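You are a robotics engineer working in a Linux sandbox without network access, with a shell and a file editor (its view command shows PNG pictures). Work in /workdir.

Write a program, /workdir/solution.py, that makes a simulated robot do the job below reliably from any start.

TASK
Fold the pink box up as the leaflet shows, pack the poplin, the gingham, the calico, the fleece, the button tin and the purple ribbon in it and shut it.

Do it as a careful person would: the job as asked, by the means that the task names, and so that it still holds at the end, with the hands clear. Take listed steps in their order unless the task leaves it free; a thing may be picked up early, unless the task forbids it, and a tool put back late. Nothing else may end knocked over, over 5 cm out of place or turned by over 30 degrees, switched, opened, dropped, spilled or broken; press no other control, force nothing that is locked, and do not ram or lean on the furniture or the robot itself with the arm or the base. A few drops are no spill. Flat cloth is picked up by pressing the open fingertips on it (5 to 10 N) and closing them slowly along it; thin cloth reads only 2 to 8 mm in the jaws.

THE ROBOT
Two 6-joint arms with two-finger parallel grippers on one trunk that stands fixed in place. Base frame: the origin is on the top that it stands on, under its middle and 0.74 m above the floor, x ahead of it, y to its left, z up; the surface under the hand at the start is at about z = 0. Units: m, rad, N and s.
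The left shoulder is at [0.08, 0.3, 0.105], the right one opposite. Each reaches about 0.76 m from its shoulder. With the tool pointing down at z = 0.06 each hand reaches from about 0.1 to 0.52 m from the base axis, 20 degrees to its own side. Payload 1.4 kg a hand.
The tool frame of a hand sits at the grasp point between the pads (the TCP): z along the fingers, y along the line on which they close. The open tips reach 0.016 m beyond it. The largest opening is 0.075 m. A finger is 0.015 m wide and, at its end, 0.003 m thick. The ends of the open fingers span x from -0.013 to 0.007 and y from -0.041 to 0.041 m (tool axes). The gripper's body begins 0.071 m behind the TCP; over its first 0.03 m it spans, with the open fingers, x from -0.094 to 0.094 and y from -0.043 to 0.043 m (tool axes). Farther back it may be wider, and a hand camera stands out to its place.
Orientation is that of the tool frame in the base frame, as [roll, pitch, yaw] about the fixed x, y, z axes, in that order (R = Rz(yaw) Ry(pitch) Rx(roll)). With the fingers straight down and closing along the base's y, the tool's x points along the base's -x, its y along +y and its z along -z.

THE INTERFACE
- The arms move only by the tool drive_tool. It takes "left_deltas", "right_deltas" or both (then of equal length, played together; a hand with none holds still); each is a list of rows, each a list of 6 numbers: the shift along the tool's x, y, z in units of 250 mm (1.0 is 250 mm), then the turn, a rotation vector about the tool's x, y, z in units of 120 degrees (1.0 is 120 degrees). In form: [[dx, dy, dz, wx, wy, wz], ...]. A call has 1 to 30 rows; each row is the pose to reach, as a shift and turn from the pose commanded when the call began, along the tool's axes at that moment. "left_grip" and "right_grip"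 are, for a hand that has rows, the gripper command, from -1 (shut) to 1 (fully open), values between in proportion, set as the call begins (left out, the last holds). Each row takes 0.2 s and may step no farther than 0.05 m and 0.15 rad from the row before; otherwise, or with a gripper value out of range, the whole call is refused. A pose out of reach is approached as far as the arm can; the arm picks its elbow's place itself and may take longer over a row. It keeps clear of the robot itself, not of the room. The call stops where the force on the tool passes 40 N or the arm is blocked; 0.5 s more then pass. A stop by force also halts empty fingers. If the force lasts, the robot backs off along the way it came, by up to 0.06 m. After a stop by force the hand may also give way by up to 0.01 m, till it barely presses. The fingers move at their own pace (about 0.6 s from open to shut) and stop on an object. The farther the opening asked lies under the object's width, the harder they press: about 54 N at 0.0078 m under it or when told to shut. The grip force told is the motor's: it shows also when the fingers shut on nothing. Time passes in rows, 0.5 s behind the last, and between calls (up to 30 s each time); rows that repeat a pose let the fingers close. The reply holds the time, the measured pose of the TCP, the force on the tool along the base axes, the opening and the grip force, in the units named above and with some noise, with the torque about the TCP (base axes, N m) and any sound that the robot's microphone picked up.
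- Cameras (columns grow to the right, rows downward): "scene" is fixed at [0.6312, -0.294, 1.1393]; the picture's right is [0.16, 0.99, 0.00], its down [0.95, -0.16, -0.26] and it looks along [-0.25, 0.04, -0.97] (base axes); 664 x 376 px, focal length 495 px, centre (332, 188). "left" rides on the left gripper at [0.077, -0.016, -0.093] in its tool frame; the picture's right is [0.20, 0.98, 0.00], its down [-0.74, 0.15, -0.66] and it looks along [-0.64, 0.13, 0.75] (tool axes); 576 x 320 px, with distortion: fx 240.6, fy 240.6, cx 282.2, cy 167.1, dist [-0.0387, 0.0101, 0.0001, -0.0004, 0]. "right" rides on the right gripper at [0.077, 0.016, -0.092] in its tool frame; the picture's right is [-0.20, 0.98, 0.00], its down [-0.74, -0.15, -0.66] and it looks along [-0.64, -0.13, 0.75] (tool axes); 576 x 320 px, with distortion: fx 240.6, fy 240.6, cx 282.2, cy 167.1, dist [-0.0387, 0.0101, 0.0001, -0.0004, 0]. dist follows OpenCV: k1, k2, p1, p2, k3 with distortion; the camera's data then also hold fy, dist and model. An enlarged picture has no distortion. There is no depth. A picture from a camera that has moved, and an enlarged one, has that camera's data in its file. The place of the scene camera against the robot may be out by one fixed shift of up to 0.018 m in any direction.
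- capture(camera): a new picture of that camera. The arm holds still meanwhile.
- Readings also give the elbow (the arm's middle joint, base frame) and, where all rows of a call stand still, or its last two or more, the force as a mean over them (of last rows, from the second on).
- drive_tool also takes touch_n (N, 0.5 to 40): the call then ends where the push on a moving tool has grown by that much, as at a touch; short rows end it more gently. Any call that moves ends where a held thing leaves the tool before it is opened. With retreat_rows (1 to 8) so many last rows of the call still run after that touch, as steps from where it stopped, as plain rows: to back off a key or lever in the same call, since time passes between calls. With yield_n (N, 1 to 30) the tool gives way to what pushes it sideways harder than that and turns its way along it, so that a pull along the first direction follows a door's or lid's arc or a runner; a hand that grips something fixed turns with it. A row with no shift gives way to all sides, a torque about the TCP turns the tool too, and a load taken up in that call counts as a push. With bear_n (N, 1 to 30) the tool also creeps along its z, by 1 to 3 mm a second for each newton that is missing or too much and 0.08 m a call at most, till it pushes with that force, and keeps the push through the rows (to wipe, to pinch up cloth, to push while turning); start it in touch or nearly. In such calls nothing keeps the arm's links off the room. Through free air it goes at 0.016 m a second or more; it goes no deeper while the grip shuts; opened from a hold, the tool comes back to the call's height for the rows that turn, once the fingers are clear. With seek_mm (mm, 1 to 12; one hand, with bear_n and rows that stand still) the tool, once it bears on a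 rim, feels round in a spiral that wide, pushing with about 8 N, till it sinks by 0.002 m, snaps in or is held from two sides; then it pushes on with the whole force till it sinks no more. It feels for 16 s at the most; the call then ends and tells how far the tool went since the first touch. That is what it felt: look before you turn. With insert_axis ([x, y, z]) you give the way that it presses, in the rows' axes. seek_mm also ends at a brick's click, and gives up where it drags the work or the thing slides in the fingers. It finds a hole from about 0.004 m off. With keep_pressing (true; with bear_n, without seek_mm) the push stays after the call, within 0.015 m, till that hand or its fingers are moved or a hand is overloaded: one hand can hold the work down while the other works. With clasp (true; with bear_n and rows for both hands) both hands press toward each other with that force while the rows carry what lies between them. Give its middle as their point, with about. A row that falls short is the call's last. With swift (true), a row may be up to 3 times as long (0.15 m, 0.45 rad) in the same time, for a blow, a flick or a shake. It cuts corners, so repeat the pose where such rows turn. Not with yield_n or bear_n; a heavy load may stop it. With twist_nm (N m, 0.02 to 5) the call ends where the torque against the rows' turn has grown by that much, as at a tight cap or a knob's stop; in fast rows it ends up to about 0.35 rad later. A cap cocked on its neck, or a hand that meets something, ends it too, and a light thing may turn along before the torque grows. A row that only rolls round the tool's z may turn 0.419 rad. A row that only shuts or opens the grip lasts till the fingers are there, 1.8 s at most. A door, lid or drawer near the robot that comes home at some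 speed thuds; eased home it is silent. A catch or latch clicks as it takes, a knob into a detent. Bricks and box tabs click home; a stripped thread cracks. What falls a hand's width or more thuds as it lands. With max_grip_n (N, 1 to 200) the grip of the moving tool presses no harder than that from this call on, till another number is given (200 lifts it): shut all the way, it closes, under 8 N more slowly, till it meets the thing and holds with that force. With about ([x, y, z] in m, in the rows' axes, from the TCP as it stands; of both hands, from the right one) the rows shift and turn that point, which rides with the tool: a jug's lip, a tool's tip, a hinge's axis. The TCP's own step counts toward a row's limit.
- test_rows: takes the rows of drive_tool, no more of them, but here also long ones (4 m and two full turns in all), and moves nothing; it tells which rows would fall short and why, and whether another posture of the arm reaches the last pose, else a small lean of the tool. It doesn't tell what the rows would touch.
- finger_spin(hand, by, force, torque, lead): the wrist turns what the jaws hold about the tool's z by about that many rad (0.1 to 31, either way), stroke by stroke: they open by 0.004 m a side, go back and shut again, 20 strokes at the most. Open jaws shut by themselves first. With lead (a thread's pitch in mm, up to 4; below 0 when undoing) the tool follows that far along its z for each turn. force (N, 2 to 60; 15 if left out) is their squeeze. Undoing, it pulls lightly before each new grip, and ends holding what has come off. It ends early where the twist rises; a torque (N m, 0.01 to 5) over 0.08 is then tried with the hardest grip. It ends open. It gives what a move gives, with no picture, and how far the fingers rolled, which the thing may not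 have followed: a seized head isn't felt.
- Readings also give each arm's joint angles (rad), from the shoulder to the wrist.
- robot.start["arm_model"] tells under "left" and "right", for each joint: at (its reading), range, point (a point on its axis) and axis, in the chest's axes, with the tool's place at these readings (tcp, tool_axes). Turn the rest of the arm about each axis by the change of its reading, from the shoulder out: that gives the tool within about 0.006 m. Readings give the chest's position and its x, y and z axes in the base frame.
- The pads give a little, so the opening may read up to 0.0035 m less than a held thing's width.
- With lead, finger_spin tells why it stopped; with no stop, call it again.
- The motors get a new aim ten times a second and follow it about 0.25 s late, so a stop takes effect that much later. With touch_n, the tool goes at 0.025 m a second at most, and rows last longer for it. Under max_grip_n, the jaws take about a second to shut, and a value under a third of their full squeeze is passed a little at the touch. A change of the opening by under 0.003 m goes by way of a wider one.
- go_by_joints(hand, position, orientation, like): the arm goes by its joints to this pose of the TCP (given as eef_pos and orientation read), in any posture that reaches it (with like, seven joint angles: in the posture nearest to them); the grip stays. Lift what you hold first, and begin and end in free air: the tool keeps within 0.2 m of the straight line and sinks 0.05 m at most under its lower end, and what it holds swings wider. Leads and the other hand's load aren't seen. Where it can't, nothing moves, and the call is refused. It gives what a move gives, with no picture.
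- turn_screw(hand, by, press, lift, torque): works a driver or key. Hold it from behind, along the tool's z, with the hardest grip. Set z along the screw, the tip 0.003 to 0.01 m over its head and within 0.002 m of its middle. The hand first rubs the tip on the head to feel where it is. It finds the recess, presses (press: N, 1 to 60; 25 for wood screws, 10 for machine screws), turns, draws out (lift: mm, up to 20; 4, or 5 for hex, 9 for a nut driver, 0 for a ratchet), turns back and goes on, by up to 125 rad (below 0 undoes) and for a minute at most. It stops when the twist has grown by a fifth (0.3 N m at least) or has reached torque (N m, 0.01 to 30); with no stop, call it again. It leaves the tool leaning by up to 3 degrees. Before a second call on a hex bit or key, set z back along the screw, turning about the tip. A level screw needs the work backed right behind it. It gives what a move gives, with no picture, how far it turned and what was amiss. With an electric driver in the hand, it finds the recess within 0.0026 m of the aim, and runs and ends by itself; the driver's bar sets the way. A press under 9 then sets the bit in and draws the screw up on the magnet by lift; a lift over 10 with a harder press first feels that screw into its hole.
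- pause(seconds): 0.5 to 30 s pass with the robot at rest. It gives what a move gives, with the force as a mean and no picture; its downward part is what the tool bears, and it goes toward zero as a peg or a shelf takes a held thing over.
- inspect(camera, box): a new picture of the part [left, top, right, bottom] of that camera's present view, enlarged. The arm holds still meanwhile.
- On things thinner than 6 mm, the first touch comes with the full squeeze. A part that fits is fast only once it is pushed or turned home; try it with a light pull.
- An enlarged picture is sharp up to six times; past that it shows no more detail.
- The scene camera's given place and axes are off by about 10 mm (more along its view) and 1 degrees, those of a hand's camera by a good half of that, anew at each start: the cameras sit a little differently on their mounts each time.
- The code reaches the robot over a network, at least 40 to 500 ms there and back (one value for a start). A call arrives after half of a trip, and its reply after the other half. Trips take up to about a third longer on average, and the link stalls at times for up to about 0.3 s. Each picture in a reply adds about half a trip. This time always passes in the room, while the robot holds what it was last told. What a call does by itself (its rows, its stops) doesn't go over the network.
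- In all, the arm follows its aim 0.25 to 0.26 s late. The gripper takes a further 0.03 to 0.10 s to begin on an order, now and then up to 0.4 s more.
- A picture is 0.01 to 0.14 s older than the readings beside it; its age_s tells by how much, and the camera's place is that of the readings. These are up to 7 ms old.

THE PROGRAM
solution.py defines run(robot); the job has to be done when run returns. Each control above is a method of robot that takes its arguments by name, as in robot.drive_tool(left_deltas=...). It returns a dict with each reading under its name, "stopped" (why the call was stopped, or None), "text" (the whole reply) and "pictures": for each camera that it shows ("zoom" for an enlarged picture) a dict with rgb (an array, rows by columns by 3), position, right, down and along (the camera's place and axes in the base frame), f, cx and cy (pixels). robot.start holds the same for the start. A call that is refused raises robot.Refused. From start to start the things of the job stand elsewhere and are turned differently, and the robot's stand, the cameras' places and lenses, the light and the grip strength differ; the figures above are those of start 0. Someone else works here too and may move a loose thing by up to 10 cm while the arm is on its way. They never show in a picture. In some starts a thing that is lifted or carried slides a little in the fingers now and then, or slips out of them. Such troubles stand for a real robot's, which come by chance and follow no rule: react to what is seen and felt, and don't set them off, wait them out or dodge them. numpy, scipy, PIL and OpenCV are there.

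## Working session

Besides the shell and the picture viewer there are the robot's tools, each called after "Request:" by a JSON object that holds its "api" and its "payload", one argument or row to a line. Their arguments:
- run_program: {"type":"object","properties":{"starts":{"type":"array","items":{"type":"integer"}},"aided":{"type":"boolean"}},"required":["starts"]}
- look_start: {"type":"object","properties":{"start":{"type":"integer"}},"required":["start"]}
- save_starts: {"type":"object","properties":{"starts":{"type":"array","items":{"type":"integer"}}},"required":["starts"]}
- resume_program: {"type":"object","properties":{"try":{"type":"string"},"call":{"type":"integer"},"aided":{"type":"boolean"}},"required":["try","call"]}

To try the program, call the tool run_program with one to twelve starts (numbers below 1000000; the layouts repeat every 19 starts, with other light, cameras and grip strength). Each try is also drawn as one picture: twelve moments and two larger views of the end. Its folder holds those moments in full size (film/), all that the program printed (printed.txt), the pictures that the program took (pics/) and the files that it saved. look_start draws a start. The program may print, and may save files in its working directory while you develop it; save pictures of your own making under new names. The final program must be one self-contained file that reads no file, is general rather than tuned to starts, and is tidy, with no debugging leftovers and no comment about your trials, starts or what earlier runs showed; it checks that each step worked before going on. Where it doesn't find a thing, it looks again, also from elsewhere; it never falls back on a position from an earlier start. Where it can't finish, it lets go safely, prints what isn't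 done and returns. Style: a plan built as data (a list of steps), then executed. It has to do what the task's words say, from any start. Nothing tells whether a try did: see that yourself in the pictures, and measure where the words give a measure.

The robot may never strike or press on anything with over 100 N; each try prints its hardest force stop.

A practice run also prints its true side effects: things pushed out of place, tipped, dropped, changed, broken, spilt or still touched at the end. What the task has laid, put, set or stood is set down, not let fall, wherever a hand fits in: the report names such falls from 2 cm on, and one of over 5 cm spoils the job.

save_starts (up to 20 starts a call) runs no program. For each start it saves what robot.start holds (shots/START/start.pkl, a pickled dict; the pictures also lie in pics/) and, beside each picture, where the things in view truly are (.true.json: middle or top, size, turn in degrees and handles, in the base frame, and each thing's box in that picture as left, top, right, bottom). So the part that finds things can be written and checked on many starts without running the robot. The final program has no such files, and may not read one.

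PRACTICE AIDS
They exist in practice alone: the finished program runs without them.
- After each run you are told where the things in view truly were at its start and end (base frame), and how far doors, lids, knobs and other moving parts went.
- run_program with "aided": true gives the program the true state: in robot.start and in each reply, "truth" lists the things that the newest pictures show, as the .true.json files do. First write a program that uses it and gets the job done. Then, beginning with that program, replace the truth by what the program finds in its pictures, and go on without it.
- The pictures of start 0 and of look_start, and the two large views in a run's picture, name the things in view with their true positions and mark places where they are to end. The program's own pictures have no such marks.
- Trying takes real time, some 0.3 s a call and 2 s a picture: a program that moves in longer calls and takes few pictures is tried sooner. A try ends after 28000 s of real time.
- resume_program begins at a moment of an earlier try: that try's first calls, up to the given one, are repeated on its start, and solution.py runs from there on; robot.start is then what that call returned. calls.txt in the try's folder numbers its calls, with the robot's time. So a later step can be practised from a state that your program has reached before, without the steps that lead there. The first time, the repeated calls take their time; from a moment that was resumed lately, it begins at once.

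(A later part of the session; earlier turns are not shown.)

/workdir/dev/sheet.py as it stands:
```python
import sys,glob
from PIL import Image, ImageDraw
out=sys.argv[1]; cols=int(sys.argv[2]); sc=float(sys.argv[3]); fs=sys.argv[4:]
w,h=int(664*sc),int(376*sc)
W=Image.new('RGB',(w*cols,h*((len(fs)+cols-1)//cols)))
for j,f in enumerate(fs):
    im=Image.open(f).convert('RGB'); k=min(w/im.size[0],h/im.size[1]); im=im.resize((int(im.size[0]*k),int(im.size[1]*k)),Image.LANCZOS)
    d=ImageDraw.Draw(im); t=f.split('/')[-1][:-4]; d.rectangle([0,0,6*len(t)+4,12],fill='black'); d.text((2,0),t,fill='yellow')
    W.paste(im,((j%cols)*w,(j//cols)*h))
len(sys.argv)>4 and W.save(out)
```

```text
start 203: the program ran to its end; ended at 1823 s after 898 calls; force stops 0; side effects: none; picture: runs/104_start203/film.png
truly, at the start (base frame, m): pink box middle [0.338, -0.276, 0.002], turned -158.0 degrees; poplin middle [0.132, 0.081, 0.016], turned 36.0 degrees; pink box inside top [0.338, -0.277, 0.003], turned -158.0 degrees; gingham middle [0.227, 0.141, 0.016], turned 31.0 degrees; calico middle [0.175, 0.015, 0.016], turned 30.0 degrees; fleece middle [0.269, 0.076, 0.016], turned 35.0 degrees; button tin middle [0.223, -0.047, 0.017], turned 33.0 degrees; purple ribbon middle [0.306, 0.008, 0.017], turned 33.0 degrees; pink box back wall middle [0.373, -0.36, 0.002], turned to -0.0 degrees (shut 90.0, open 0.0); pink box left side middle [0.45, -0.23, 0.002], turned to 0.0 degrees (shut 90.0, open 0.0); pink box left back ear middle [0.484, -0.313, 0.002], turned to 0.0 degrees (shut 90.0, open 0.0); pink box front wall middle [0.303, -0.192, 0.002], turned to -0.0 degrees (shut 90.0, open 0.0); pink box lid middle [0.406, -0.44, 0.002], turned to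 -0.0 degrees (shut 90.0, open 0.0); pink box left lid wing middle [0.51, -0.399, 0.002], turned to 0.0 degrees (shut 90.0, open 0.0); pink box left front ear middle [0.414, -0.144, 0.002], turned to 0.0 degrees (shut 90.0, open 0.0); pink box wall top middle [0.294, -0.17, 0.002], turned to -0.0 degrees (shut 90.0, open 0.0)
truly, at the end (base frame, m): pink box middle [0.291, -0.202, 0.002], turned -84.0 degrees; poplin middle [0.289, -0.143, 0.011], turned -174.0 degrees; pink box inside top [0.293, -0.202, 0.003], turned -84.0 degrees; gingham middle [0.292, -0.141, 0.027], turned 7.0 degrees; calico middle [0.3, -0.2, 0.011], turned 7.0 degrees; pink box right side middle [0.302, -0.304, 0.021], turned to 89.2 degrees (shut 90.0, open 0.0); leaflet middle [0.013, -0.658, 0.133], turned 89.0 degrees; pink box lid middle [0.296, -0.202, 0.038], turned to 91.6 degrees (shut 90.0, open 0.0); pink box wall top middle [0.223, -0.21, 0.041], turned to 85.0 degrees (shut 90.0, open 0.0); pink box inner wall middle [0.227, -0.209, 0.022], turned to 93.9 degrees (shut 90.0, open 0.0); pink box lid flap middle [0.23, -0.209, 0.02], turned to 89.1 degrees (shut 90.0, open 0.0); pink box front wall middle [0.22, -0.21, 0.021], turned to 89.2 degrees (shut 90.0, open 0.0); pink box back wall middle [0.362, -0.195, 0.021], turned to 90.6 degrees (shut 90.0, open 0.0); goods board middle [0.222, 0.046, 0.004], turned 33.0 degrees; pink box left front ear middle [0.215, -0.133, 0.021], turned to 89.5 degrees (shut 90.0, open 0.0); pink box left lid wing middle [0.283, -0.105, 0.023], turned to 87.0 degrees (shut 90.0, open 0.0)
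truly, parts that move: pink box back wall turns from 90 (shut) to 0 (open) degrees: -0 at the start, -1.3 to 90.7 on the way, 90.6 at the end; pink box left side turns from 90 (shut) to 0 (open) degrees: 0 at the start, 0 to 148.2 on the way, 89.2 at the end; pink box left back ear turns from 90 (shut) to 0 (open) degrees: 0 at the start, -29.3 to 151.9 on the way, 90.1 at the end; pink box front wall turns from 90 (shut) to 0 (open) degrees: -0 at the start, -0.2 to 90.3 on the way, 89.2 at the end; pink box lid turns from 90 (shut) to 0 (open) degrees: -0 at the start, -0.8 to 91.6 on the way, 91.6 at the end; pink box left lid wing turns from 90 (shut) to 0 (open) degrees: 0 at the start, 0 to 98.3 on the way, 87 at the end; pink box left front ear turns from 90 (shut) to 0 (open) degrees: 0 at the start, -28.6 to 151.1 on the way, 89.5 at the end; pink box wall top turns from 90 (shut) to 0 (open) degrees: -0 at the start, -0.1 to 98.3 on the way, 85 at the end
Trying again to pack the purple ribbon: the purple ribbon is not where it was seen.
Trying again to tuck the lid's wings in: the lid stands at 31 degrees.
Trying again to shut the lid: the lid stands at 86 degrees.
The box is folded, packed and shut.

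start 204: the program ran to its end; ended at 1429 s after 755 calls; force stops 0; side effects: none; picture: runs/104_start204/film.png
truly, at the start (base frame, m): pink box middle [0.253, -0.203, 0.002], turned 67.0 degrees; poplin middle [0.42, 0.175, 0.016], turned -124.0 degrees; pink box inside top [0.251, -0.203, 0.003], turned 67.0 degrees; gingham middle [0.352, 0.086, 0.016], turned -129.0 degrees; calico middle [0.357, 0.222, 0.016], turned -130.0 degrees; fleece middle [0.29, 0.133, 0.016], turned -125.0 degrees; button tin middle [0.291, 0.264, 0.017], turned -127.0 degrees; purple ribbon middle [0.232, 0.184, 0.017], turned -127.0 degrees; pink box inner wall middle [0.379, -0.256, 0.002], turned to 0.0 degrees (shut 90.0, open 0.0); pink box wall top middle [0.358, -0.247, 0.002], turned to -0.0 degrees (shut 90.0, open 0.0); pink box front wall middle [0.337, -0.239, 0.002], turned to -0.0 degrees (shut 90.0, open 0.0); pink box left front ear middle [0.291, -0.351, 0.002], turned to 0.0 degrees (shut 90.0, open 0.0); goods board middle [0.324, 0.177, 0.004], turned -127.0 degrees; pink box right front ear middle [0.385, -0.128, 0.002], turned to 0.0 degrees (shut 90.0, open 0.0); pink box left side middle [0.206, -0.315, 0.002], turned to 0.0 degrees (shut 90.0, open 0.0); pink box right side middle [0.3, -0.092, 0.002], turned to 0.0 degrees (shut 90.0, open 0.0)
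truly, at the end (base frame, m): pink box middle [0.297, -0.175, 0.002], turned -88.0 degrees; poplin middle [0.302, -0.116, 0.011], turned -175.0 degrees; pink box inside top [0.299, -0.175, 0.003], turned -88.0 degrees; gingham middle [0.304, -0.173, 0.011], turned -179.0 degrees; calico middle [0.301, -0.116, 0.027], turned -180.0 degrees; fleece middle [0.306, -0.175, 0.027], turned -176.0 degrees; goods board middle [0.324, 0.177, 0.004], turned -127.0 degrees; pink box right side middle [0.3, -0.277, 0.021], turned to 89.0 degrees (shut 90.0, open 0.0); pink box right lid wing middle [0.302, -0.273, 0.025], turned to 86.9 degrees (shut 90.0, open 0.0); leaflet middle [0.017, -0.65, 0.133], turned 72.0 degrees; pink box lid middle [0.301, -0.175, 0.039], turned to 90.5 degrees (shut 90.0, open 0.0); pink box wall top middle [0.228, -0.177, 0.041], turned to 88.3 degrees (shut 90.0, open 0.0); pink box lid flap middle [0.235, -0.177, 0.023], turned to 89.9 degrees (shut 90.0, open 0.0); pink box inner wall middle [0.232, -0.177, 0.022], turned to 90.7 degrees (shut 90.0, open 0.0); pink box front wall middle [0.225, -0.177, 0.021], turned to 89.2 degrees (shut 90.0, open 0.0); pink box back wall middle [0.368, -0.173, 0.021], turned to 90.6 degrees (shut 90.0, open 0.0)
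truly, parts that move: pink box inner wall turns from 90 (shut) to 0 (open) degrees: 0 at the start, 0 to 109.1 on the way, 90.7 at the end; pink box wall top turns from 90 (shut) to 0 (open) degrees: -0 at the start, -0 to 98 on the way, 88.3 at the end; pink box front wall turns from 90 (shut) to 0 (open) degrees: -0 at the start, -0.2 to 89.9 on the way, 89.2 at the end; pink box left front ear turns from 90 (shut) to 0 (open) degrees: 0 at the start, -33.1 to 151.9 on the way, 89.5 at the end; pink box right front ear turns from 90 (shut) to 0 (open) degrees: 0 at the start, -27.8 to 150.5 on the way, 89.5 at the end; pink box left side turns from 90 (shut) to 0 (open) degrees: 0 at the start, 0 to 149.2 on the way, 89 at the end; pink box right side turns from 90 (shut) to 0 (open) degrees: 0 at the start, 0 to 148 on the way, 89 at the end; pink box left back ear turns from 90 (shut) to 0 (open) degrees: 0 at the start, -33.8 to 151.5 on the way, 89.4 at the end
The box is folded, packed and shut.

start 205: the program ran to its end; ended at 1346 s after 681 calls; force stops 0; side effects: none; picture: runs/104_start205/film.png
truly, at the start (base frame, m): pink box middle [0.313, -0.298, 0.002], turned 84.0 degrees; poplin middle [0.279, 0.215, 0.016], turned -35.0 degrees; pink box inside top [0.311, -0.298, 0.003], turned 84.0 degrees; gingham middle [0.367, 0.146, 0.016], turned -40.0 degrees; calico middle [0.231, 0.153, 0.016], turned -41.0 degrees; fleece middle [0.32, 0.084, 0.016], turned -36.0 degrees; button tin middle [0.189, 0.087, 0.017], turned -38.0 degrees; purple ribbon middle [0.268, 0.026, 0.017], turned -38.0 degrees; pink box front wall middle [0.404, -0.308, 0.002], turned to -0.0 degrees (shut 90.0, open 0.0); pink box wall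 top middle [0.426, -0.311, 0.002], turned to -0.0 degrees (shut 90.0, open 0.0); pink box inner wall middle [0.448, -0.313, 0.002], turned to 0.0 degrees (shut 90.0, open 0.0); pink box right front ear middle [0.418, -0.188, 0.002], turned to 0.0 degrees (shut 90.0, open 0.0); pink box left front ear middle [0.391, -0.429, 0.002], turned to 0.0 degrees (shut 90.0, open 0.0); pink box right side middle [0.326, -0.178, 0.002], turned to 0.0 degrees (shut 90.0, open 0.0); pink box left side middle [0.299, -0.418, 0.002], turned to 0.0 degrees (shut 90.0, open 0.0); pink box back wall middle [0.222, -0.288, 0.002], turned to -0.0 degrees (shut 90.0, open 0.0)
truly, at the end (base frame, m): pink box middle [0.28, -0.185, 0.002], turned -85.0 degrees; poplin middle [0.278, -0.125, 0.011], turned -171.0 degrees; pink box inside top [0.282, -0.185, 0.003], turned -85.0 degrees; gingham middle [0.276, -0.125, 0.027], turned -174.0 degrees; calico middle [0.287, -0.183, 0.011], turned 5.0 degrees; fleece middle [0.284, -0.184, 0.027], turned -172.0 degrees; leaflet middle [0.068, -0.662, 0.133], turned 90.0 degrees; pink box right side middle [0.29, -0.286, 0.021], turned to 89.0 degrees (shut 90.0, open 0.0); pink box right lid wing middle [0.292, -0.282, 0.024], turned to 87.0 degrees (shut 90.0, open 0.0); goods board middle [0.276, 0.119, 0.004], turned -38.0 degrees; pink box lid middle [0.285, -0.185, 0.039], turned to 90.8 degrees (shut 90.0, open 0.0); pink box wall top middle [0.212, -0.192, 0.041], turned to 89.3 degrees (shut 90.0, open 0.0); pink box lid flap middle [0.219, -0.191, 0.022], turned to 89.6 degrees (shut 90.0, open 0.0); pink box inner wall middle [0.216, -0.191, 0.022], turned to 89.6 degrees (shut 90.0, open 0.0); pink box front wall middle [0.209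, -0.192, 0.021], turned to 89.2 degrees (shut 90.0, open 0.0); pink box back wall middle [0.351, -0.178, 0.021], turned to 90.6 degrees (shut 90.0, open 0.0)
truly, parts that move: pink box front wall turns from 90 (shut) to 0 (open) degrees: -0 at the start, -0.1 to 90.2 on the way, 89.2 at the end; pink box wall top turns from 90 (shut) to 0 (open) degrees: -0 at the start, -0 to 98.1 on the way, 89.3 at the end; pink box inner wall turns from 90 (shut) to 0 (open) degrees: 0 at the start, 0 to 108.4 on the way, 89.6 at the end; pink box right front ear turns from 90 (shut) to 0 (open) degrees: 0 at the start, -28.2 to 151 on the way, 89.5 at the end; pink box left front ear turns from 90 (shut) to 0 (open) degrees: 0 at the start, -32.8 to 152.6 on the way, 89.5 at the end; pink box right side turns from 90 (shut) to 0 (open) degrees: 0 at the start, 0 to 148.1 on the way, 89 at the end; pink box left side turns from 90 (shut) to 0 (open) degrees: 0 at the start, 0 to 149.1 on the way, 89 at the end; pink box back wall turns from 90 (shut) to 0 (open) degrees: -0 at the start, -1 to 90.7 on the way, 90.6 at the end
The box is folded, packed and shut.

start 206: the program ran to its end; ended at 1405 s after 712 calls; force stops 0; side effects: none; picture: runs/104_start206/film.png
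truly, at the start (base frame, m): pink box middle [0.267, -0.214, 0.002], turned 83.0 degrees; poplin middle [0.356, 0.011, 0.016], turned 158.0 degrees; pink box inside top [0.265, -0.214, 0.003], turned 83.0 degrees; gingham middle [0.255, 0.059, 0.016], turned 153.0 degrees; calico middle [0.389, 0.081, 0.016], turned 152.0 degrees; fleece middle [0.288, 0.13, 0.016], turned 157.0 degrees; button tin middle [0.416, 0.155, 0.017], turned 155.0 degrees; purple ribbon middle [0.326, 0.197, 0.017], turned 155.0 degrees; pink box inner wall middle [0.402, -0.231, 0.002], turned to 0.0 degrees (shut 90.0, open 0.0); pink box wall top middle [0.38, -0.228, 0.002], turned to -0.0 degrees (shut 90.0, open 0.0); pink box left front ear middle [0.344, -0.345, 0.002], turned to 0.0 degrees (shut 90.0, open 0.0); pink box front wall middle [0.357, -0.225, 0.002], turned to -0.0 degrees (shut 90.0, open 0.0); pink box left side middle [0.252, -0.334, 0.002], turned to 0.0 degrees (shut 90.0, open 0.0); goods board middle [0.338, 0.105, 0.004], turned 155.0 degrees; pink box right front ear middle [0.374, -0.105, 0.002], turned to 0.0 degrees (shut 90.0, open 0.0); pink box right side middle [0.282, -0.093, 0.002], turned to 0.0 degrees (shut 90.0, open 0.0)
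truly, at the end (base frame, m): pink box middle [0.302, -0.193, 0.002], turned -88.0 degrees; poplin middle [0.312, -0.194, 0.011], turned 2.0 degrees; pink box inside top [0.303, -0.193, 0.003], turned -88.0 degrees; calico middle [0.31, -0.134, 0.011], turned -176.0 degrees; fleece middle [0.309, -0.137, 0.027], turned -178.0 degrees; pink box right side middle [0.306, -0.295, 0.021], turned to 89.1 degrees (shut 90.0, open 0.0); pink box right lid wing middle [0.308, -0.29, 0.024], turned to 87.0 degrees (shut 90.0, open 0.0); goods board middle [0.338, 0.105, 0.004], turned 155.0 degrees; leaflet middle [0.03, -0.654, 0.133], turned 93.0 degrees; pink box lid middle [0.306, -0.193, 0.039], turned to 90.8 degrees (shut 90.0, open 0.0); pink box wall top middle [0.233, -0.196, 0.041], turned to 88.6 degrees (shut 90.0, open 0.0); pink box back wall middle [0.373, -0.19, 0.021], turned to 90.6 degrees (shut 90.0, open 0.0); pink box lid flap middle [0.24, -0.195, 0.022], turned to 89.6 degrees (shut 90.0, open 0.0); pink box inner wall middle [0.237, -0.195, 0.022], turned to 90.4 degrees (shut 90.0, open 0.0); pink box front wall middle [0.23, -0.196, 0.021], turned to 89.2 degrees (shut 90.0, open 0.0)
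truly, parts that move: pink box inner wall turns from 90 (shut) to 0 (open) degrees: 0 at the start, 0 to 108.9 on the way, 90.4 at the end; pink box wall top turns from 90 (shut) to 0 (open) degrees: -0 at the start, -0 to 98.7 on the way, 88.6 at the end; pink box left front ear turns from 90 (shut) to 0 (open) degrees: 0 at the start, -31.5 to 149.5 on the way, 89.5 at the end; pink box front wall turns from 90 (shut) to 0 (open) degrees: -0 at the start, -0.4 to 90.4 on the way, 89.2 at the end; pink box left side turns from 90 (shut) to 0 (open) degrees: 0 at the start, 0 to 148.8 on the way, 89.1 at the end; pink box right front ear turns from 90 (shut) to 0 (open) degrees: 0 at the start, -29.1 to 150.3 on the way, 89.5 at the end; pink box right side turns from 90 (shut) to 0 (open) degrees: 0 at the start, 0 to 148.3 on the way, 89.1 at the end; pink box left back ear turns from 90 (shut) to 0 (open) degrees: 0 at the start, -32.2 to 142.3 on the way, 84 at the end
The box is folded, packed and shut.

start 207: the program ran to its end; ended at 1727 s after 849 calls; force stops 0; side effects: none; picture: runs/104_start207/film.png
truly, at the start (base frame, m): pink box middle [0.283, -0.278, 0.002], turned 77.0 degrees; poplin middle [0.399, 0.056, 0.016], turned -117.0 degrees; gingham middle [0.341, -0.04, 0.016], turned -122.0 degrees; calico middle [0.331, 0.095, 0.016], turned -123.0 degrees; fleece middle [0.274, -0.001, 0.016], turned -118.0 degrees; button tin middle [0.261, 0.129, 0.017], turned -120.0 degrees; purple ribbon middle [0.21, 0.043, 0.017], turned -120.0 degrees; pink box wall top middle [0.394, -0.304, 0.002], turned to -0.0 degrees (shut 90.0, open 0.0); pink box inner wall middle [0.416, -0.309, 0.002], turned to 0.0 degrees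 (shut 90.0, open 0.0); pink box front wall middle [0.372, -0.298, 0.002], turned to -0.0 degrees (shut 90.0, open 0.0); pink box right front ear middle [0.4, -0.181, 0.002], turned to 0.0 degrees (shut 90.0, open 0.0); pink box left front ear middle [0.346, -0.416, 0.002], turned to 0.0 degrees (shut 90.0, open 0.0); pink box right side middle [0.31, -0.16, 0.002], turned to 0.0 degrees (shut 90.0, open 0.0); pink box left side middle [0.256, -0.396, 0.002], turned to 0.0 degrees (shut 90.0, open 0.0); pink box back wall middle [0.194, -0.257, 0.002], turned to -0.0 degrees (shut 90.0, open 0.0); pink box right back ear middle [0.222, -0.14, 0.002], turned to 0.0 degrees (shut 90.0, open 0.0)
truly, at the end (base frame, m): pink box middle [0.298, -0.213, 0.002], turned -88.0 degrees; pink box inside top [0.299, -0.213, 0.003], turned -88.0 degrees; calico middle [0.308, -0.213, 0.011], turned 179.0 degrees; fleece middle [0.306, -0.213, 0.027], turned -177.0 degrees; button tin middle [0.268, -0.154, 0.012], turned -84.0 degrees; purple ribbon middle [0.329, -0.154, 0.012], turned -90.0 degrees; pink box right side middle [0.301, -0.315, 0.021], turned to 89.0 degrees (shut 90.0, open 0.0); pink box right lid wing middle [0.303, -0.311, 0.025], turned to 86.9 degrees (shut 90.0, open 0.0); leaflet middle [0.034, -0.702, 0.133], turned 80.0 degrees; goods board middle [0.303, 0.047, 0.004], turned -120.0 degrees; pink box lid middle [0.302, -0.213, 0.039], turned to 90.6 degrees (shut 90.0, open 0.0); pink box wall top middle [0.229, -0.215, 0.041], turned to 87.4 degrees (shut 90.0, open 0.0); pink box lid flap middle [0.236, -0.215, 0.022], turned to 89.8 degrees (shut 90.0, open 0.0); pink box inner wall middle [0.233, -0.215, 0.022], turned to 91.6 degrees (shut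 90.0, open 0.0); pink box back wall middle [0.369, -0.211, 0.021], turned to 90.6 degrees (shut 90.0, open 0.0); pink box front wall middle [0.226, -0.215, 0.021], turned to 89.2 degrees (shut 90.0, open 0.0)
truly, parts that move: pink box wall top turns from 90 (shut) to 0 (open) degrees: -0 at the start, -0 to 98.2 on the way, 87.4 at the end; pink box inner wall turns from 90 (shut) to 0 (open) degrees: 0 at the start, 0 to 108 on the way, 91.6 at the end; pink box front wall turns from 90 (shut) to 0 (open) degrees: -0 at the start, -0.5 to 89.9 on the way, 89.2 at the end; pink box right front ear turns from 90 (shut) to 0 (open) degrees: 0 at the start, -27.8 to 150.5 on the way, 89.5 at the end; pink box left front ear turns from 90 (shut) to 0 (open) degrees: 0 at the start, -28.5 to 151.7 on the way, 89.5 at the end; pink box right side turns from 90 (shut) to 0 (open) degrees: 0 at the start, 0 to 147.7 on the way, 89 at the end; pink box left side turns from 90 (shut) to 0 (open) degrees: 0 at the start, 0 to 148.2 on the way, 89 at the end; pink box back wall turns from 90 (shut) to 0 (open) degrees: -0 at the start, -1.5 to 90.7 on the way, 90.6 at the end
Trying again to pack the poplin: the calico is nowhere to be seen.
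Trying again to pack the poplin: the poplin is not where it was seen.
The box is folded, packed and shut.

start 208: the program ran to its end; ended at 1414 s after 730 calls; force stops 0; side effects: none; picture: runs/104_start208/film.png
truly, at the start (base frame, m): pink box middle [0.28, -0.251, 0.002], turned 114.0 degrees; poplin middle [0.216, 0.015, 0.016], turned 98.0 degrees; pink box inside top [0.278, -0.252, 0.003], turned 114.0 degrees; gingham middle [0.208, 0.127, 0.016], turned 93.0 degrees; calico middle [0.294, 0.022, 0.016], turned 92.0 degrees; fleece middle [0.285, 0.134, 0.016], turned 97.0 degrees; button tin middle [0.371, 0.034, 0.017], turned 95.0 degrees; purple ribbon middle [0.363, 0.134, 0.017], turned 95.0 degrees; pink box left front ear middle [0.413, -0.325, 0.002], turned to 0.0 degrees (shut 90.0, open 0.0); pink box front wall middle [0.363, -0.214, 0.002], turned to -0.0 degrees (shut 90.0, open 0.0); pink box wall top middle [0.384, -0.205, 0.002], turned to -0.0 degrees (shut 90.0, open 0.0); pink box left side middle [0.328, -0.362, 0.002], turned to 0.0 degrees (shut 90.0, open 0.0); pink box inner wall middle [0.405, -0.196, 0.002], turned to 0.0 degrees (shut 90.0, open 0.0); pink box left back ear middle [0.245, -0.398, 0.002], turned to 0.0 degrees (shut 90.0, open 0.0); pink box back wall middle [0.196, -0.288, 0.002], turned to -0.0 degrees (shut 90.0, open 0.0); pink box right front ear middle [0.316, -0.103, 0.002], turned to 0.0 degrees (shut 90.0, open 0.0)
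truly, at the end (base frame, m): pink box middle [0.31, -0.183, 0.002], turned -88.0 degrees; pink box inside top [0.311, -0.183, 0.003], turned -88.0 degrees; calico middle [0.316, -0.182, 0.011], turned 1.0 degrees; fleece middle [0.317, -0.182, 0.027], turned 2.0 degrees; button tin middle [0.283, -0.124, 0.012], turned 85.0 degrees; purple ribbon middle [0.341, -0.125, 0.012], turned 64.0 degrees; pink box right side middle [0.313, -0.285, 0.021], turned to 89.0 degrees (shut 90.0, open 0.0); goods board middle [0.289, 0.078, 0.004], turned 95.0 degrees; leaflet middle [-0.028, -0.648, 0.133], turned 107.0 degrees; pink box lid middle [0.314, -0.183, 0.039], turned to 90.6 degrees (shut 90.0, open 0.0); pink box wall top middle [0.241, -0.185, 0.041], turned to 89.0 degrees (shut 90.0, open 0.0); pink box lid flap middle [0.248, -0.185, 0.022], turned to 89.8 degrees (shut 90.0, open 0.0); pink box front wall middle [0.238, -0.185, 0.021], turned to 89.2 degrees (shut 90.0, open 0.0); pink box back wall middle [0.381, -0.181, 0.021], turned to 90.6 degrees (shut 90.0, open 0.0)
truly, parts that move: pink box left front ear turns from 90 (shut) to 0 (open) degrees: 0 at the start, -30.4 to 138.1 on the way, 89.5 at the end; pink box front wall turns from 90 (shut) to 0 (open) degrees: -0 at the start, -0.4 to 90.9 on the way, 89.2 at the end; pink box wall top turns from 90 (shut) to 0 (open) degrees: -0 at the start, -0.1 to 98.6 on the way, 89 at the end; pink box left side turns from 90 (shut) to 0 (open) degrees: 0 at the start, 0 to 148.6 on the way, 89 at the end; pink box inner wall turns from 90 (shut) to 0 (open) degrees: 0 at the start, 0 to 108.4 on the way, 90 at the end; pink box left back ear turns from 90 (shut) to 0 (open) degrees: 0 at the start,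 -31.1 to 138.8 on the way, 82.6 at the end; pink box back wall turns from 90 (shut) to 0 (open) degrees: -0 at the start, -1.3 to 90.7 on the way, 90.6 at the end; pink box right front ear turns from 90 (shut) to 0 (open) degrees: 0 at the start, -30.1 to 150.4 on the way, 89.5 at the end
The box is folded, packed and shut.

start 209: the program ran to its end; ended at 1624 s after 817 calls; force stops 0; side effects: none; picture: runs/104_start209/film.png
truly, at the start (base frame, m): pink box middle [0.357, -0.29, 0.002], turned -179.0 degrees; poplin middle [0.311, 0.153, 0.016], turned -5.0 degrees; pink box inside top [0.357, -0.292, 0.003], turned -179.0 degrees; gingham middle [0.421, 0.137, 0.016], turned -10.0 degrees; calico middle [0.3, 0.076, 0.016], turned -11.0 degrees; fleece middle [0.411, 0.06, 0.016], turned -6.0 degrees; button tin middle [0.296, -0.003, 0.017], turned -8.0 degrees; purple ribbon middle [0.395, -0.016, 0.017], turned -8.0 degrees; pink box left side middle [0.479, -0.289, 0.002], turned to 0.0 degrees (shut 90.0, open 0.0); pink box back wall middle [0.358, -0.382, 0.002], turned to -0.0 degrees (shut 90.0, open 0.0); pink box front wall middle [0.356, -0.199, 0.002], turned to -0.0 degrees (shut 90.0, open 0.0); pink box left back ear middle [0.479, -0.379, 0.002], turned to 0.0 degrees (shut 90.0, open 0.0); pink box left front ear middle [0.477, -0.197, 0.002], turned to 0.0 degrees (shut 90.0, open 0.0); pink box wall top middle [0.356, -0.176, 0.002], turned to -0.0 degrees (shut 90.0, open 0.0); pink box inner wall middle [0.356, -0.154, 0.002], turned to 0.0 degrees (shut 90.0, open 0.0); pink box right side middle [0.236, -0.292, 0.002], turned to 0.0 degrees (shut 90.0, open 0.0)
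truly, at the end (base frame, m): pink box middle [0.301, -0.175, 0.002], turned -88.0 degrees; poplin middle [0.308, -0.118, 0.011], turned 4.0 degrees; pink box inside top [0.303, -0.175, 0.003], turned -88.0 degrees; gingham middle [0.307, -0.118, 0.027], turned 2.0 degrees; calico middle [0.307, -0.176, 0.011], turned 180.0 degrees; fleece middle [0.308, -0.174, 0.027], turned 3.0 degrees; leaflet middle [0.049, -0.642, 0.133], turned 100.0 degrees; pink box right side middle [0.305, -0.277, 0.021], turned to 89.1 degrees (shut 90.0, open 0.0); goods board middle [0.356, 0.068, 0.004], turned -8.0 degrees; pink box lid middle [0.306, -0.175, 0.039], turned to 90.9 degrees (shut 90.0, open 0.0); pink box wall top middle [0.233, -0.177, 0.041], turned to 88.0 degrees (shut 90.0, open 0.0); pink box lid flap middle [0.24, -0.177, 0.022], turned to 89.5 degrees (shut 90.0, open 0.0); pink box inner wall middle [0.237, -0.177, 0.022], turned to 91.0 degrees (shut 90.0, open 0.0); pink box front wall middle [0.23, -0.177, 0.021], turned to 89.2 degrees (shut 90.0, open 0.0); pink box back wall middle [0.373, -0.172, 0.021], turned to 90.6 degrees (shut 90.0, open 0.0)
truly, parts that move: pink box left side turns from 90 (shut) to 0 (open) degrees: 0 at the start, 0 to 148.5 on the way, 89.1 at the end; pink box back wall turns from 90 (shut) to 0 (open) degrees: -0 at the start, -1.7 to 90.7 on the way, 90.6 at the end; pink box front wall turns from 90 (shut) to 0 (open) degrees: -0 at the start, -0.1 to 90.7 on the way, 89.2 at the end; pink box left back ear turns from 90 (shut) to 0 (open) degrees: 0 at the start, -30.9 to 151.7 on the way, 90 at the end; pink box left front ear turns from 90 (shut) to 0 (open) degrees: 0 at the start, -30.2 to 152.1 on the way, 89.5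 at the end; pink box wall top turns from 90 (shut) to 0 (open) degrees: -0 at the start, -0 to 98.3 on the way, 88 at the end; pink box inner wall turns from 90 (shut) to 0 (open) degrees: 0 at the start, 0 to 109.3 on the way, 91 at the end; pink box right side turns from 90 (shut) to 0 (open) degrees: 0 at the start, 0 to 148.3 on the way, 89.1 at the end
Trying again to tuck the lid's wings in: the lid stands at 30 degrees.
The box is folded, packed and shut.

start 210: the program ran to its end; ended at 1555 s after 735 calls; force stops 0; side effects: none; picture: runs/104_start210/film.png
truly, at the start (base frame, m): pink box middle [0.29, -0.253, 0.002], turned 83.0 degrees; poplin middle [0.37, 0.06, 0.016], turned -116.0 degrees; pink box inside top [0.288, -0.253, 0.003], turned 83.0 degrees; gingham middle [0.314, -0.037, 0.016], turned -121.0 degrees; calico middle [0.302, 0.099, 0.016], turned -122.0 degrees; fleece middle [0.246, 0.001, 0.016], turned -117.0 degrees; button tin middle [0.231, 0.132, 0.017], turned -119.0 degrees; purple ribbon middle [0.182, 0.044, 0.017], turned -119.0 degrees; pink box wall top middle [0.403, -0.267, 0.002], turned to -0.0 degrees (shut 90.0, open 0.0); pink box front wall middle [0.38, -0.264, 0.002], turned to -0.0 degrees (shut 90.0, open 0.0); pink box inner wall middle [0.425, -0.269, 0.002], turned to 0.0 degrees (shut 90.0, open 0.0); pink box left front ear middle [0.367, -0.384, 0.002], turned to 0.0 degrees (shut 90.0, open 0.0); pink box left side middle [0.275, -0.373, 0.002], turned to 0.0 degrees (shut 90.0, open 0.0); pink box right front ear middle [0.396, -0.144, 0.002], turned to 0.0 degrees (shut 90.0, open 0.0); pink box right side middle [0.304, -0.133, 0.002], turned to 0.0 degrees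 (shut 90.0, open 0.0); pink box back wall middle [0.199, -0.242, 0.002], turned to -0.0 degrees (shut 90.0, open 0.0)
truly, at the end (base frame, m): pink box middle [0.299, -0.212, 0.002], turned -89.0 degrees; pink box inside top [0.301, -0.212, 0.003], turned -89.0 degrees; calico middle [0.304, -0.213, 0.011], turned 180.0 degrees; fleece middle [0.306, -0.212, 0.027], turned -176.0 degrees; button tin middle [0.271, -0.154, 0.012], turned -157.0 degrees; purple ribbon middle [0.328, -0.152, 0.012], turned -94.0 degrees; pink box right side middle [0.3, -0.314, 0.021], turned to 89.2 degrees (shut 90.0, open 0.0); leaflet middle [0.017, -0.62, 0.133], turned 92.0 degrees; pink box lid middle [0.304, -0.212, 0.038], turned to 91.7 degrees (shut 90.0, open 0.0); pink box wall top middle [0.23, -0.213, 0.041], turned to 88.5 degrees (shut 90.0, open 0.0); pink box lid flap middle [0.238, -0.213, 0.02], turned to 89.1 degrees (shut 90.0, open 0.0); pink box inner wall middle [0.234, -0.213, 0.022], turned to 90.5 degrees (shut 90.0, open 0.0); pink box back wall middle [0.37, -0.212, 0.021], turned to 90.6 degrees (shut 90.0, open 0.0); pink box front wall middle [0.227, -0.213, 0.021], turned to 89.2 degrees (shut 90.0, open 0.0); goods board middle [0.275, 0.05, 0.004], turned -119.0 degrees; pink box left front ear middle [0.23, -0.136, 0.021], turned to 89.5 degrees (shut 90.0, open 0.0)
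truly, parts that move: pink box wall top turns from 90 (shut) to 0 (open) degrees: -0 at the start, -0 to 98.5 on the way, 88.5 at the end; pink box front wall turns from 90 (shut) to 0 (open) degrees: -0 at the start, -0.1 to 90.7 on the way, 89.2 at the end; pink box inner wall turns from 90 (shut) to 0 (open) degrees: 0 at the start, 0 to 108.5 on the way, 90.5 at the end; pink box left front ear turns from 90 (shut) to 0 (open) degrees: 0 at the start, -29.2 to 151.8 on the way, 89.5 at the end; pink box left side turns from 90 (shut) to 0 (open) degrees: 0 at the start, 0 to 148.3 on the way, 89.2 at the end; pink box right front ear turns from 90 (shut) to 0 (open) degrees: 0 at the start, -28.2 to 151 on the way, 89.5 at the end; pink box right side turns from 90 (shut) to 0 (open) degrees: 0 at the start, 0 to 148.1 on the way, 89.2 at the end; pink box back wall turns from 90 (shut) to 0 (open) degrees: -0 at the start, -1.3 to 90.7 on the way, 90.6 at the end
Trying again to shut the lid: the lid stands at 78 degrees.
The box is folded, packed and shut.

start 211: the program ran to its end; ended at 1594 s after 822 calls; force stops 0; side effects: none; picture: runs/104_start211/film.png
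truly, at the start (base frame, m): pink box middle [0.333, -0.275, 0.002], turned -151.0 degrees; poplin middle [0.353, 0.139, 0.016], turned -77.0 degrees; pink box inside top [0.334, -0.276, 0.003], turned -151.0 degrees; gingham middle [0.372, 0.029, 0.016], turned -82.0 degrees; calico middle [0.276, 0.125, 0.016], turned -83.0 degrees; fleece middle [0.295, 0.015, 0.016], turned -78.0 degrees; button tin middle [0.2, 0.105, 0.017], turned -80.0 degrees; pink box back wall middle [0.376, -0.355, 0.002], turned to -0.0 degrees (shut 90.0, open 0.0); pink box left back ear middle [0.482, -0.297, 0.002], turned to 0.0 degrees (shut 90.0, open 0.0); pink box left side middle [0.439, -0.217, 0.002], turned to 0.0 degrees (shut 90.0, open 0.0); pink box lid middle [0.417, -0.43, 0.002], turned to 0.0 degrees (shut 90.0, open 0.0); pink box left lid wing middle [0.516, -0.379, 0.002], turned to 0.0 degrees (shut 90.0, open 0.0); pink box front wall middle [0.289, -0.194, 0.002], turned to -0.0 degrees (shut 90.0, open 0.0); pink box left front ear middle [0.395, -0.136, 0.002], turned to 0.0 degrees (shut 90.0, open 0.0); pink box wall top middle [0.278, -0.174, 0.002], turned to -0.0 degrees (shut 90.0, open 0.0); pink box right back ear middle [0.27, -0.412, 0.002], turned to 0.0 degrees (shut 90.0, open 0.0)
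truly, at the end (base frame, m): pink box middle [0.285, -0.178, 0.002], turned -86.0 degrees; poplin middle [0.286, -0.119, 0.011], turned -176.0 degrees; pink box inside top [0.286, -0.178, 0.003], turned -86.0 degrees; gingham middle [0.286, -0.119, 0.027], turned -174.0 degrees; calico middle [0.292, -0.176, 0.011], turned -174.0 degrees; fleece middle [0.288, -0.178, 0.027], turned -175.0 degrees; pink box right side middle [0.292, -0.279, 0.021], turned to 89.1 degrees (shut 90.0, open 0.0); pink box right lid wing middle [0.294, -0.275, 0.024], turned to 87.0 degrees (shut 90.0, open 0.0); leaflet middle [0.057, -0.749, 0.133], turned 87.0 degrees; goods board middle [0.286, 0.07, 0.004], turned -80.0 degrees; pink box lid middle [0.289, -0.177, 0.039], turned to 90.9 degrees (shut 90.0, open 0.0); pink box wall top middle [0.216, -0.183, 0.041], turned to 88.4 degrees (shut 90.0, open 0.0); pink box lid flap middle [0.223, -0.182, 0.022], turned to 89.5 degrees (shut 90.0, open 0.0); pink box inner wall middle [0.22, -0.183, 0.022], turned to 90.6 degrees (shut 90.0, open 0.0); pink box back wall middle [0.356, -0.172, 0.021], turned to 90.6 degrees (shut 90.0, open 0.0); pink box front wall middle [0.213, -0.183, 0.021], turned to 89.2 degrees (shut 90.0, open 0.0)
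truly, parts that move: pink box back wall turns from 90 (shut) to 0 (open) degrees: -0 at the start, -1.5 to 90.7 on the way, 90.6 at the end; pink box left back ear turns from 90 (shut) to 0 (open) degrees: 0 at the start, -31.1 to 151 on the way, 89 at the end; pink box left side turns from 90 (shut) to 0 (open) degrees: 0 at the start, 0 to 148.6 on the way, 89.1 at the end; pink box lid turns from 90 (shut) to 0 (open) degrees: 0 at the start, -0.7 to 90.9 on the way, 90.9 at the end; pink box left lid wing turns from 90 (shut) to 0 (open) degrees: 0 at the start, 0 to 93.8 on the way, 87 at the end; pink box front wall turns from 90 (shut) to 0 (open) degrees: -0 at the start, -0.3 to 89.9 on the way, 89.2 at the end; pink box left front ear turns from 90 (shut) to 0 (open) degrees: 0 at the start, -30.4 to 151.4 on the way, 89.5 at the end; pink box wall top turns from 90 (shut) to 0 (open) degrees: -0 at the start, -0.1 to 98 on the way, 88.4 at the end
Trying again to pack the gingham: the gingham is out of reach.
Trying again to pack the button tin: the button tin is not where it was seen.
The box is folded, packed and shut.
```

View /workdir/runs/104_start208/film.png

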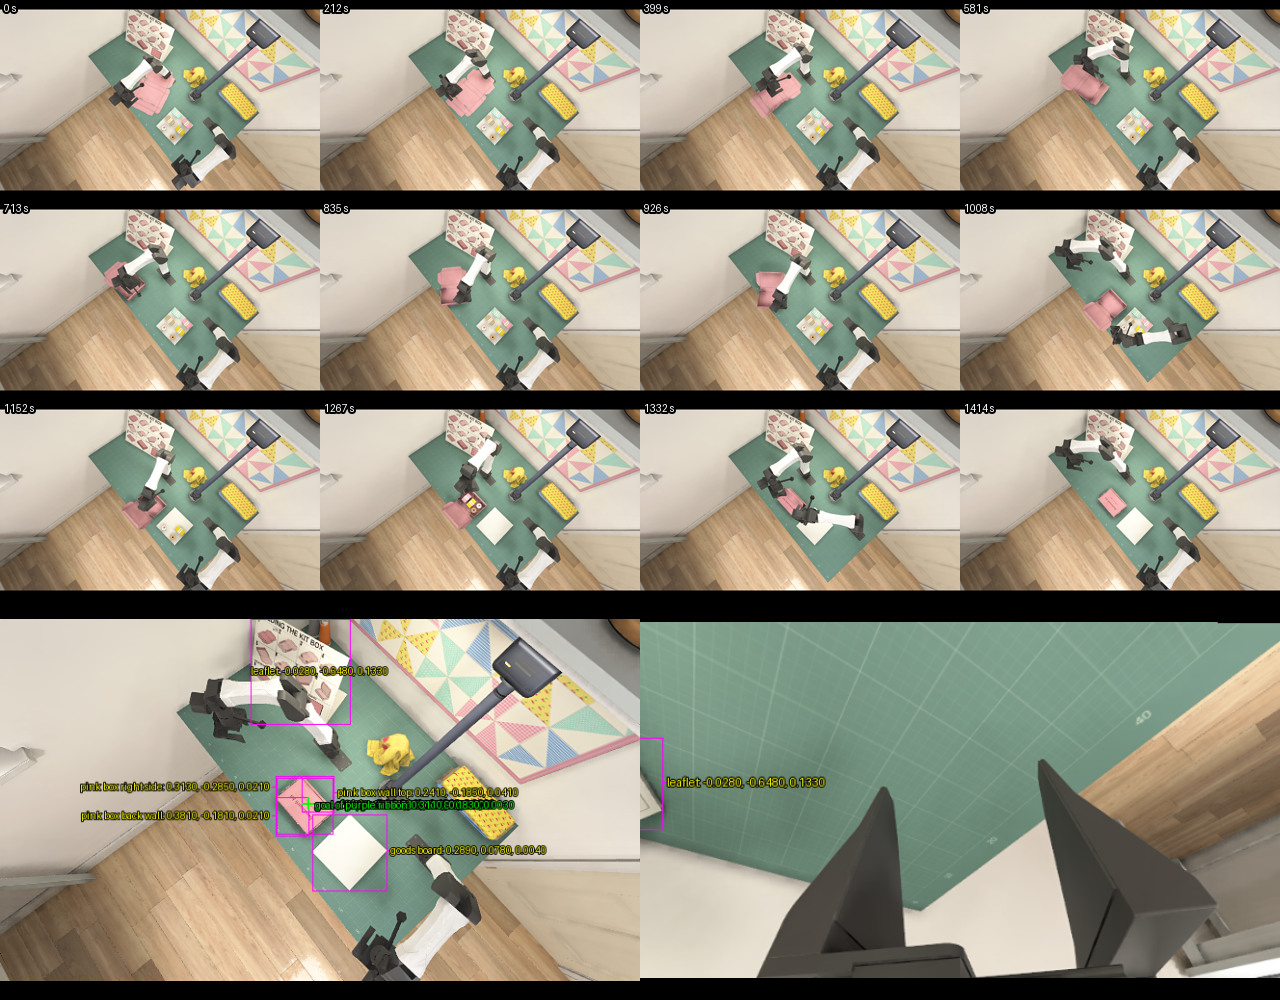

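```bash
cd /workdir && cp solution.py old/solution_104.py && cp -r src old/src12 && ls runs/104_start201 runs/104_start201/film; ls runs/104_start201/pics | grep png | tail -32 | tr '\n' ' '; tail -75 runs/104_start201/calls.txt | cut -c1-170 | head -36
```

```text
runs/104_start201:
calls.txt
film
film.png
pics
printed.txt
solution.py

runs/104_start201/film:
00_0s.png
01_105s.png
02_280s.png
03_423s.png
04_587s.png
05_705s.png
06_803s.png
07_878s.png
08_953s.png
09_1053s.png
10_1200s.png
11_1241s.png
516_right.png 517_scene.png 521_left.png 522_scene.png 533_right.png 534_scene.png 538_left.png 541_left.png 546_right.png 557_right.png 558_scene.png 564_right.png 568_right.png 577_right.png 578_scene.png 584_right.png 587_right.png 597_right.png 598_scene.png 602_left.png 606_right.png 607_scene.png 611_left.png 615_right.png 616_scene.png 620_left.png 624_right.png 625_scene.png 629_left.png 633_right.png 634_scene.png 638_left.png 531 1070.6 s drive_tool
532 1072.6 s drive_tool
533 1073.8 s pause
534 1073.9 s capture
535 1075.2 s drive_tool
536 1076.8 s drive_tool
537 1077.7 s drive_tool
538 1080.3 s drive_tool
539 1081.9 s drive_tool
540 1087.0 s drive_tool
541 1087.8 s drive_tool
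542 1089.0 s pause
543 1089.1 s capture
544 1089.3 s capture
545 1091.2 s drive_tool
546 1093.5 s drive_tool
547 1094.8 s drive_tool
548 1096.6 s drive_tool
549 1097.7 s pause
550 1097.8 s capture
551 1106.3 s drive_tool
552 1107.5 s pause
553 1107.7 s capture
554 1108.9 s drive_tool
555 1109.8 s drive_tool
556 1111.4 s drive_tool
557 1112.3 s drive_tool
558 1116.3 s drive_tool
559 1117.8 s drive_tool
560 1119.3 s drive_tool
561 1122.9 s drive_tool
562 1124.0 s pause
563 1124.2 s capture
564 1124.4 s capture
565 1131.3 s drive_tool
566 1134.7 s drive_tool
```

```bash
cd /workdir && P=runs/104_start201/pics; python3 dev/sheet.py /tmp/a.png 2 1 $P/584_right.png $P/587_right.png $P/602_left.png $P/597_right.png; sed -n 567,590p runs/104_start201/calls.txt | tr '\n' ';'
```

```text
567 1135.9 s pause;568 1136.0 s capture;569 1141.5 s drive_tool;570 1148.1 s drive_tool;571 1149.3 s pause;572 1149.4 s capture;573 1149.6 s capture;574 1156.5 s drive_tool;575 1159.7 s drive_tool;576 1160.8 s pause;577 1161.0 s capture;578 1166.7 s drive_tool;579 1173.4 s drive_tool;580 1174.5 s pause;581 1174.7 s capture;582 1174.9 s capture;583 1181.7 s drive_tool;584 1185.0 s drive_tool;585 1186.1 s pause;586 1186.2 s capture;587 1191.6 s drive_tool;588 1198.2 s drive_tool;589 1199.3 s pause;590 1199.5 s capture;
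```

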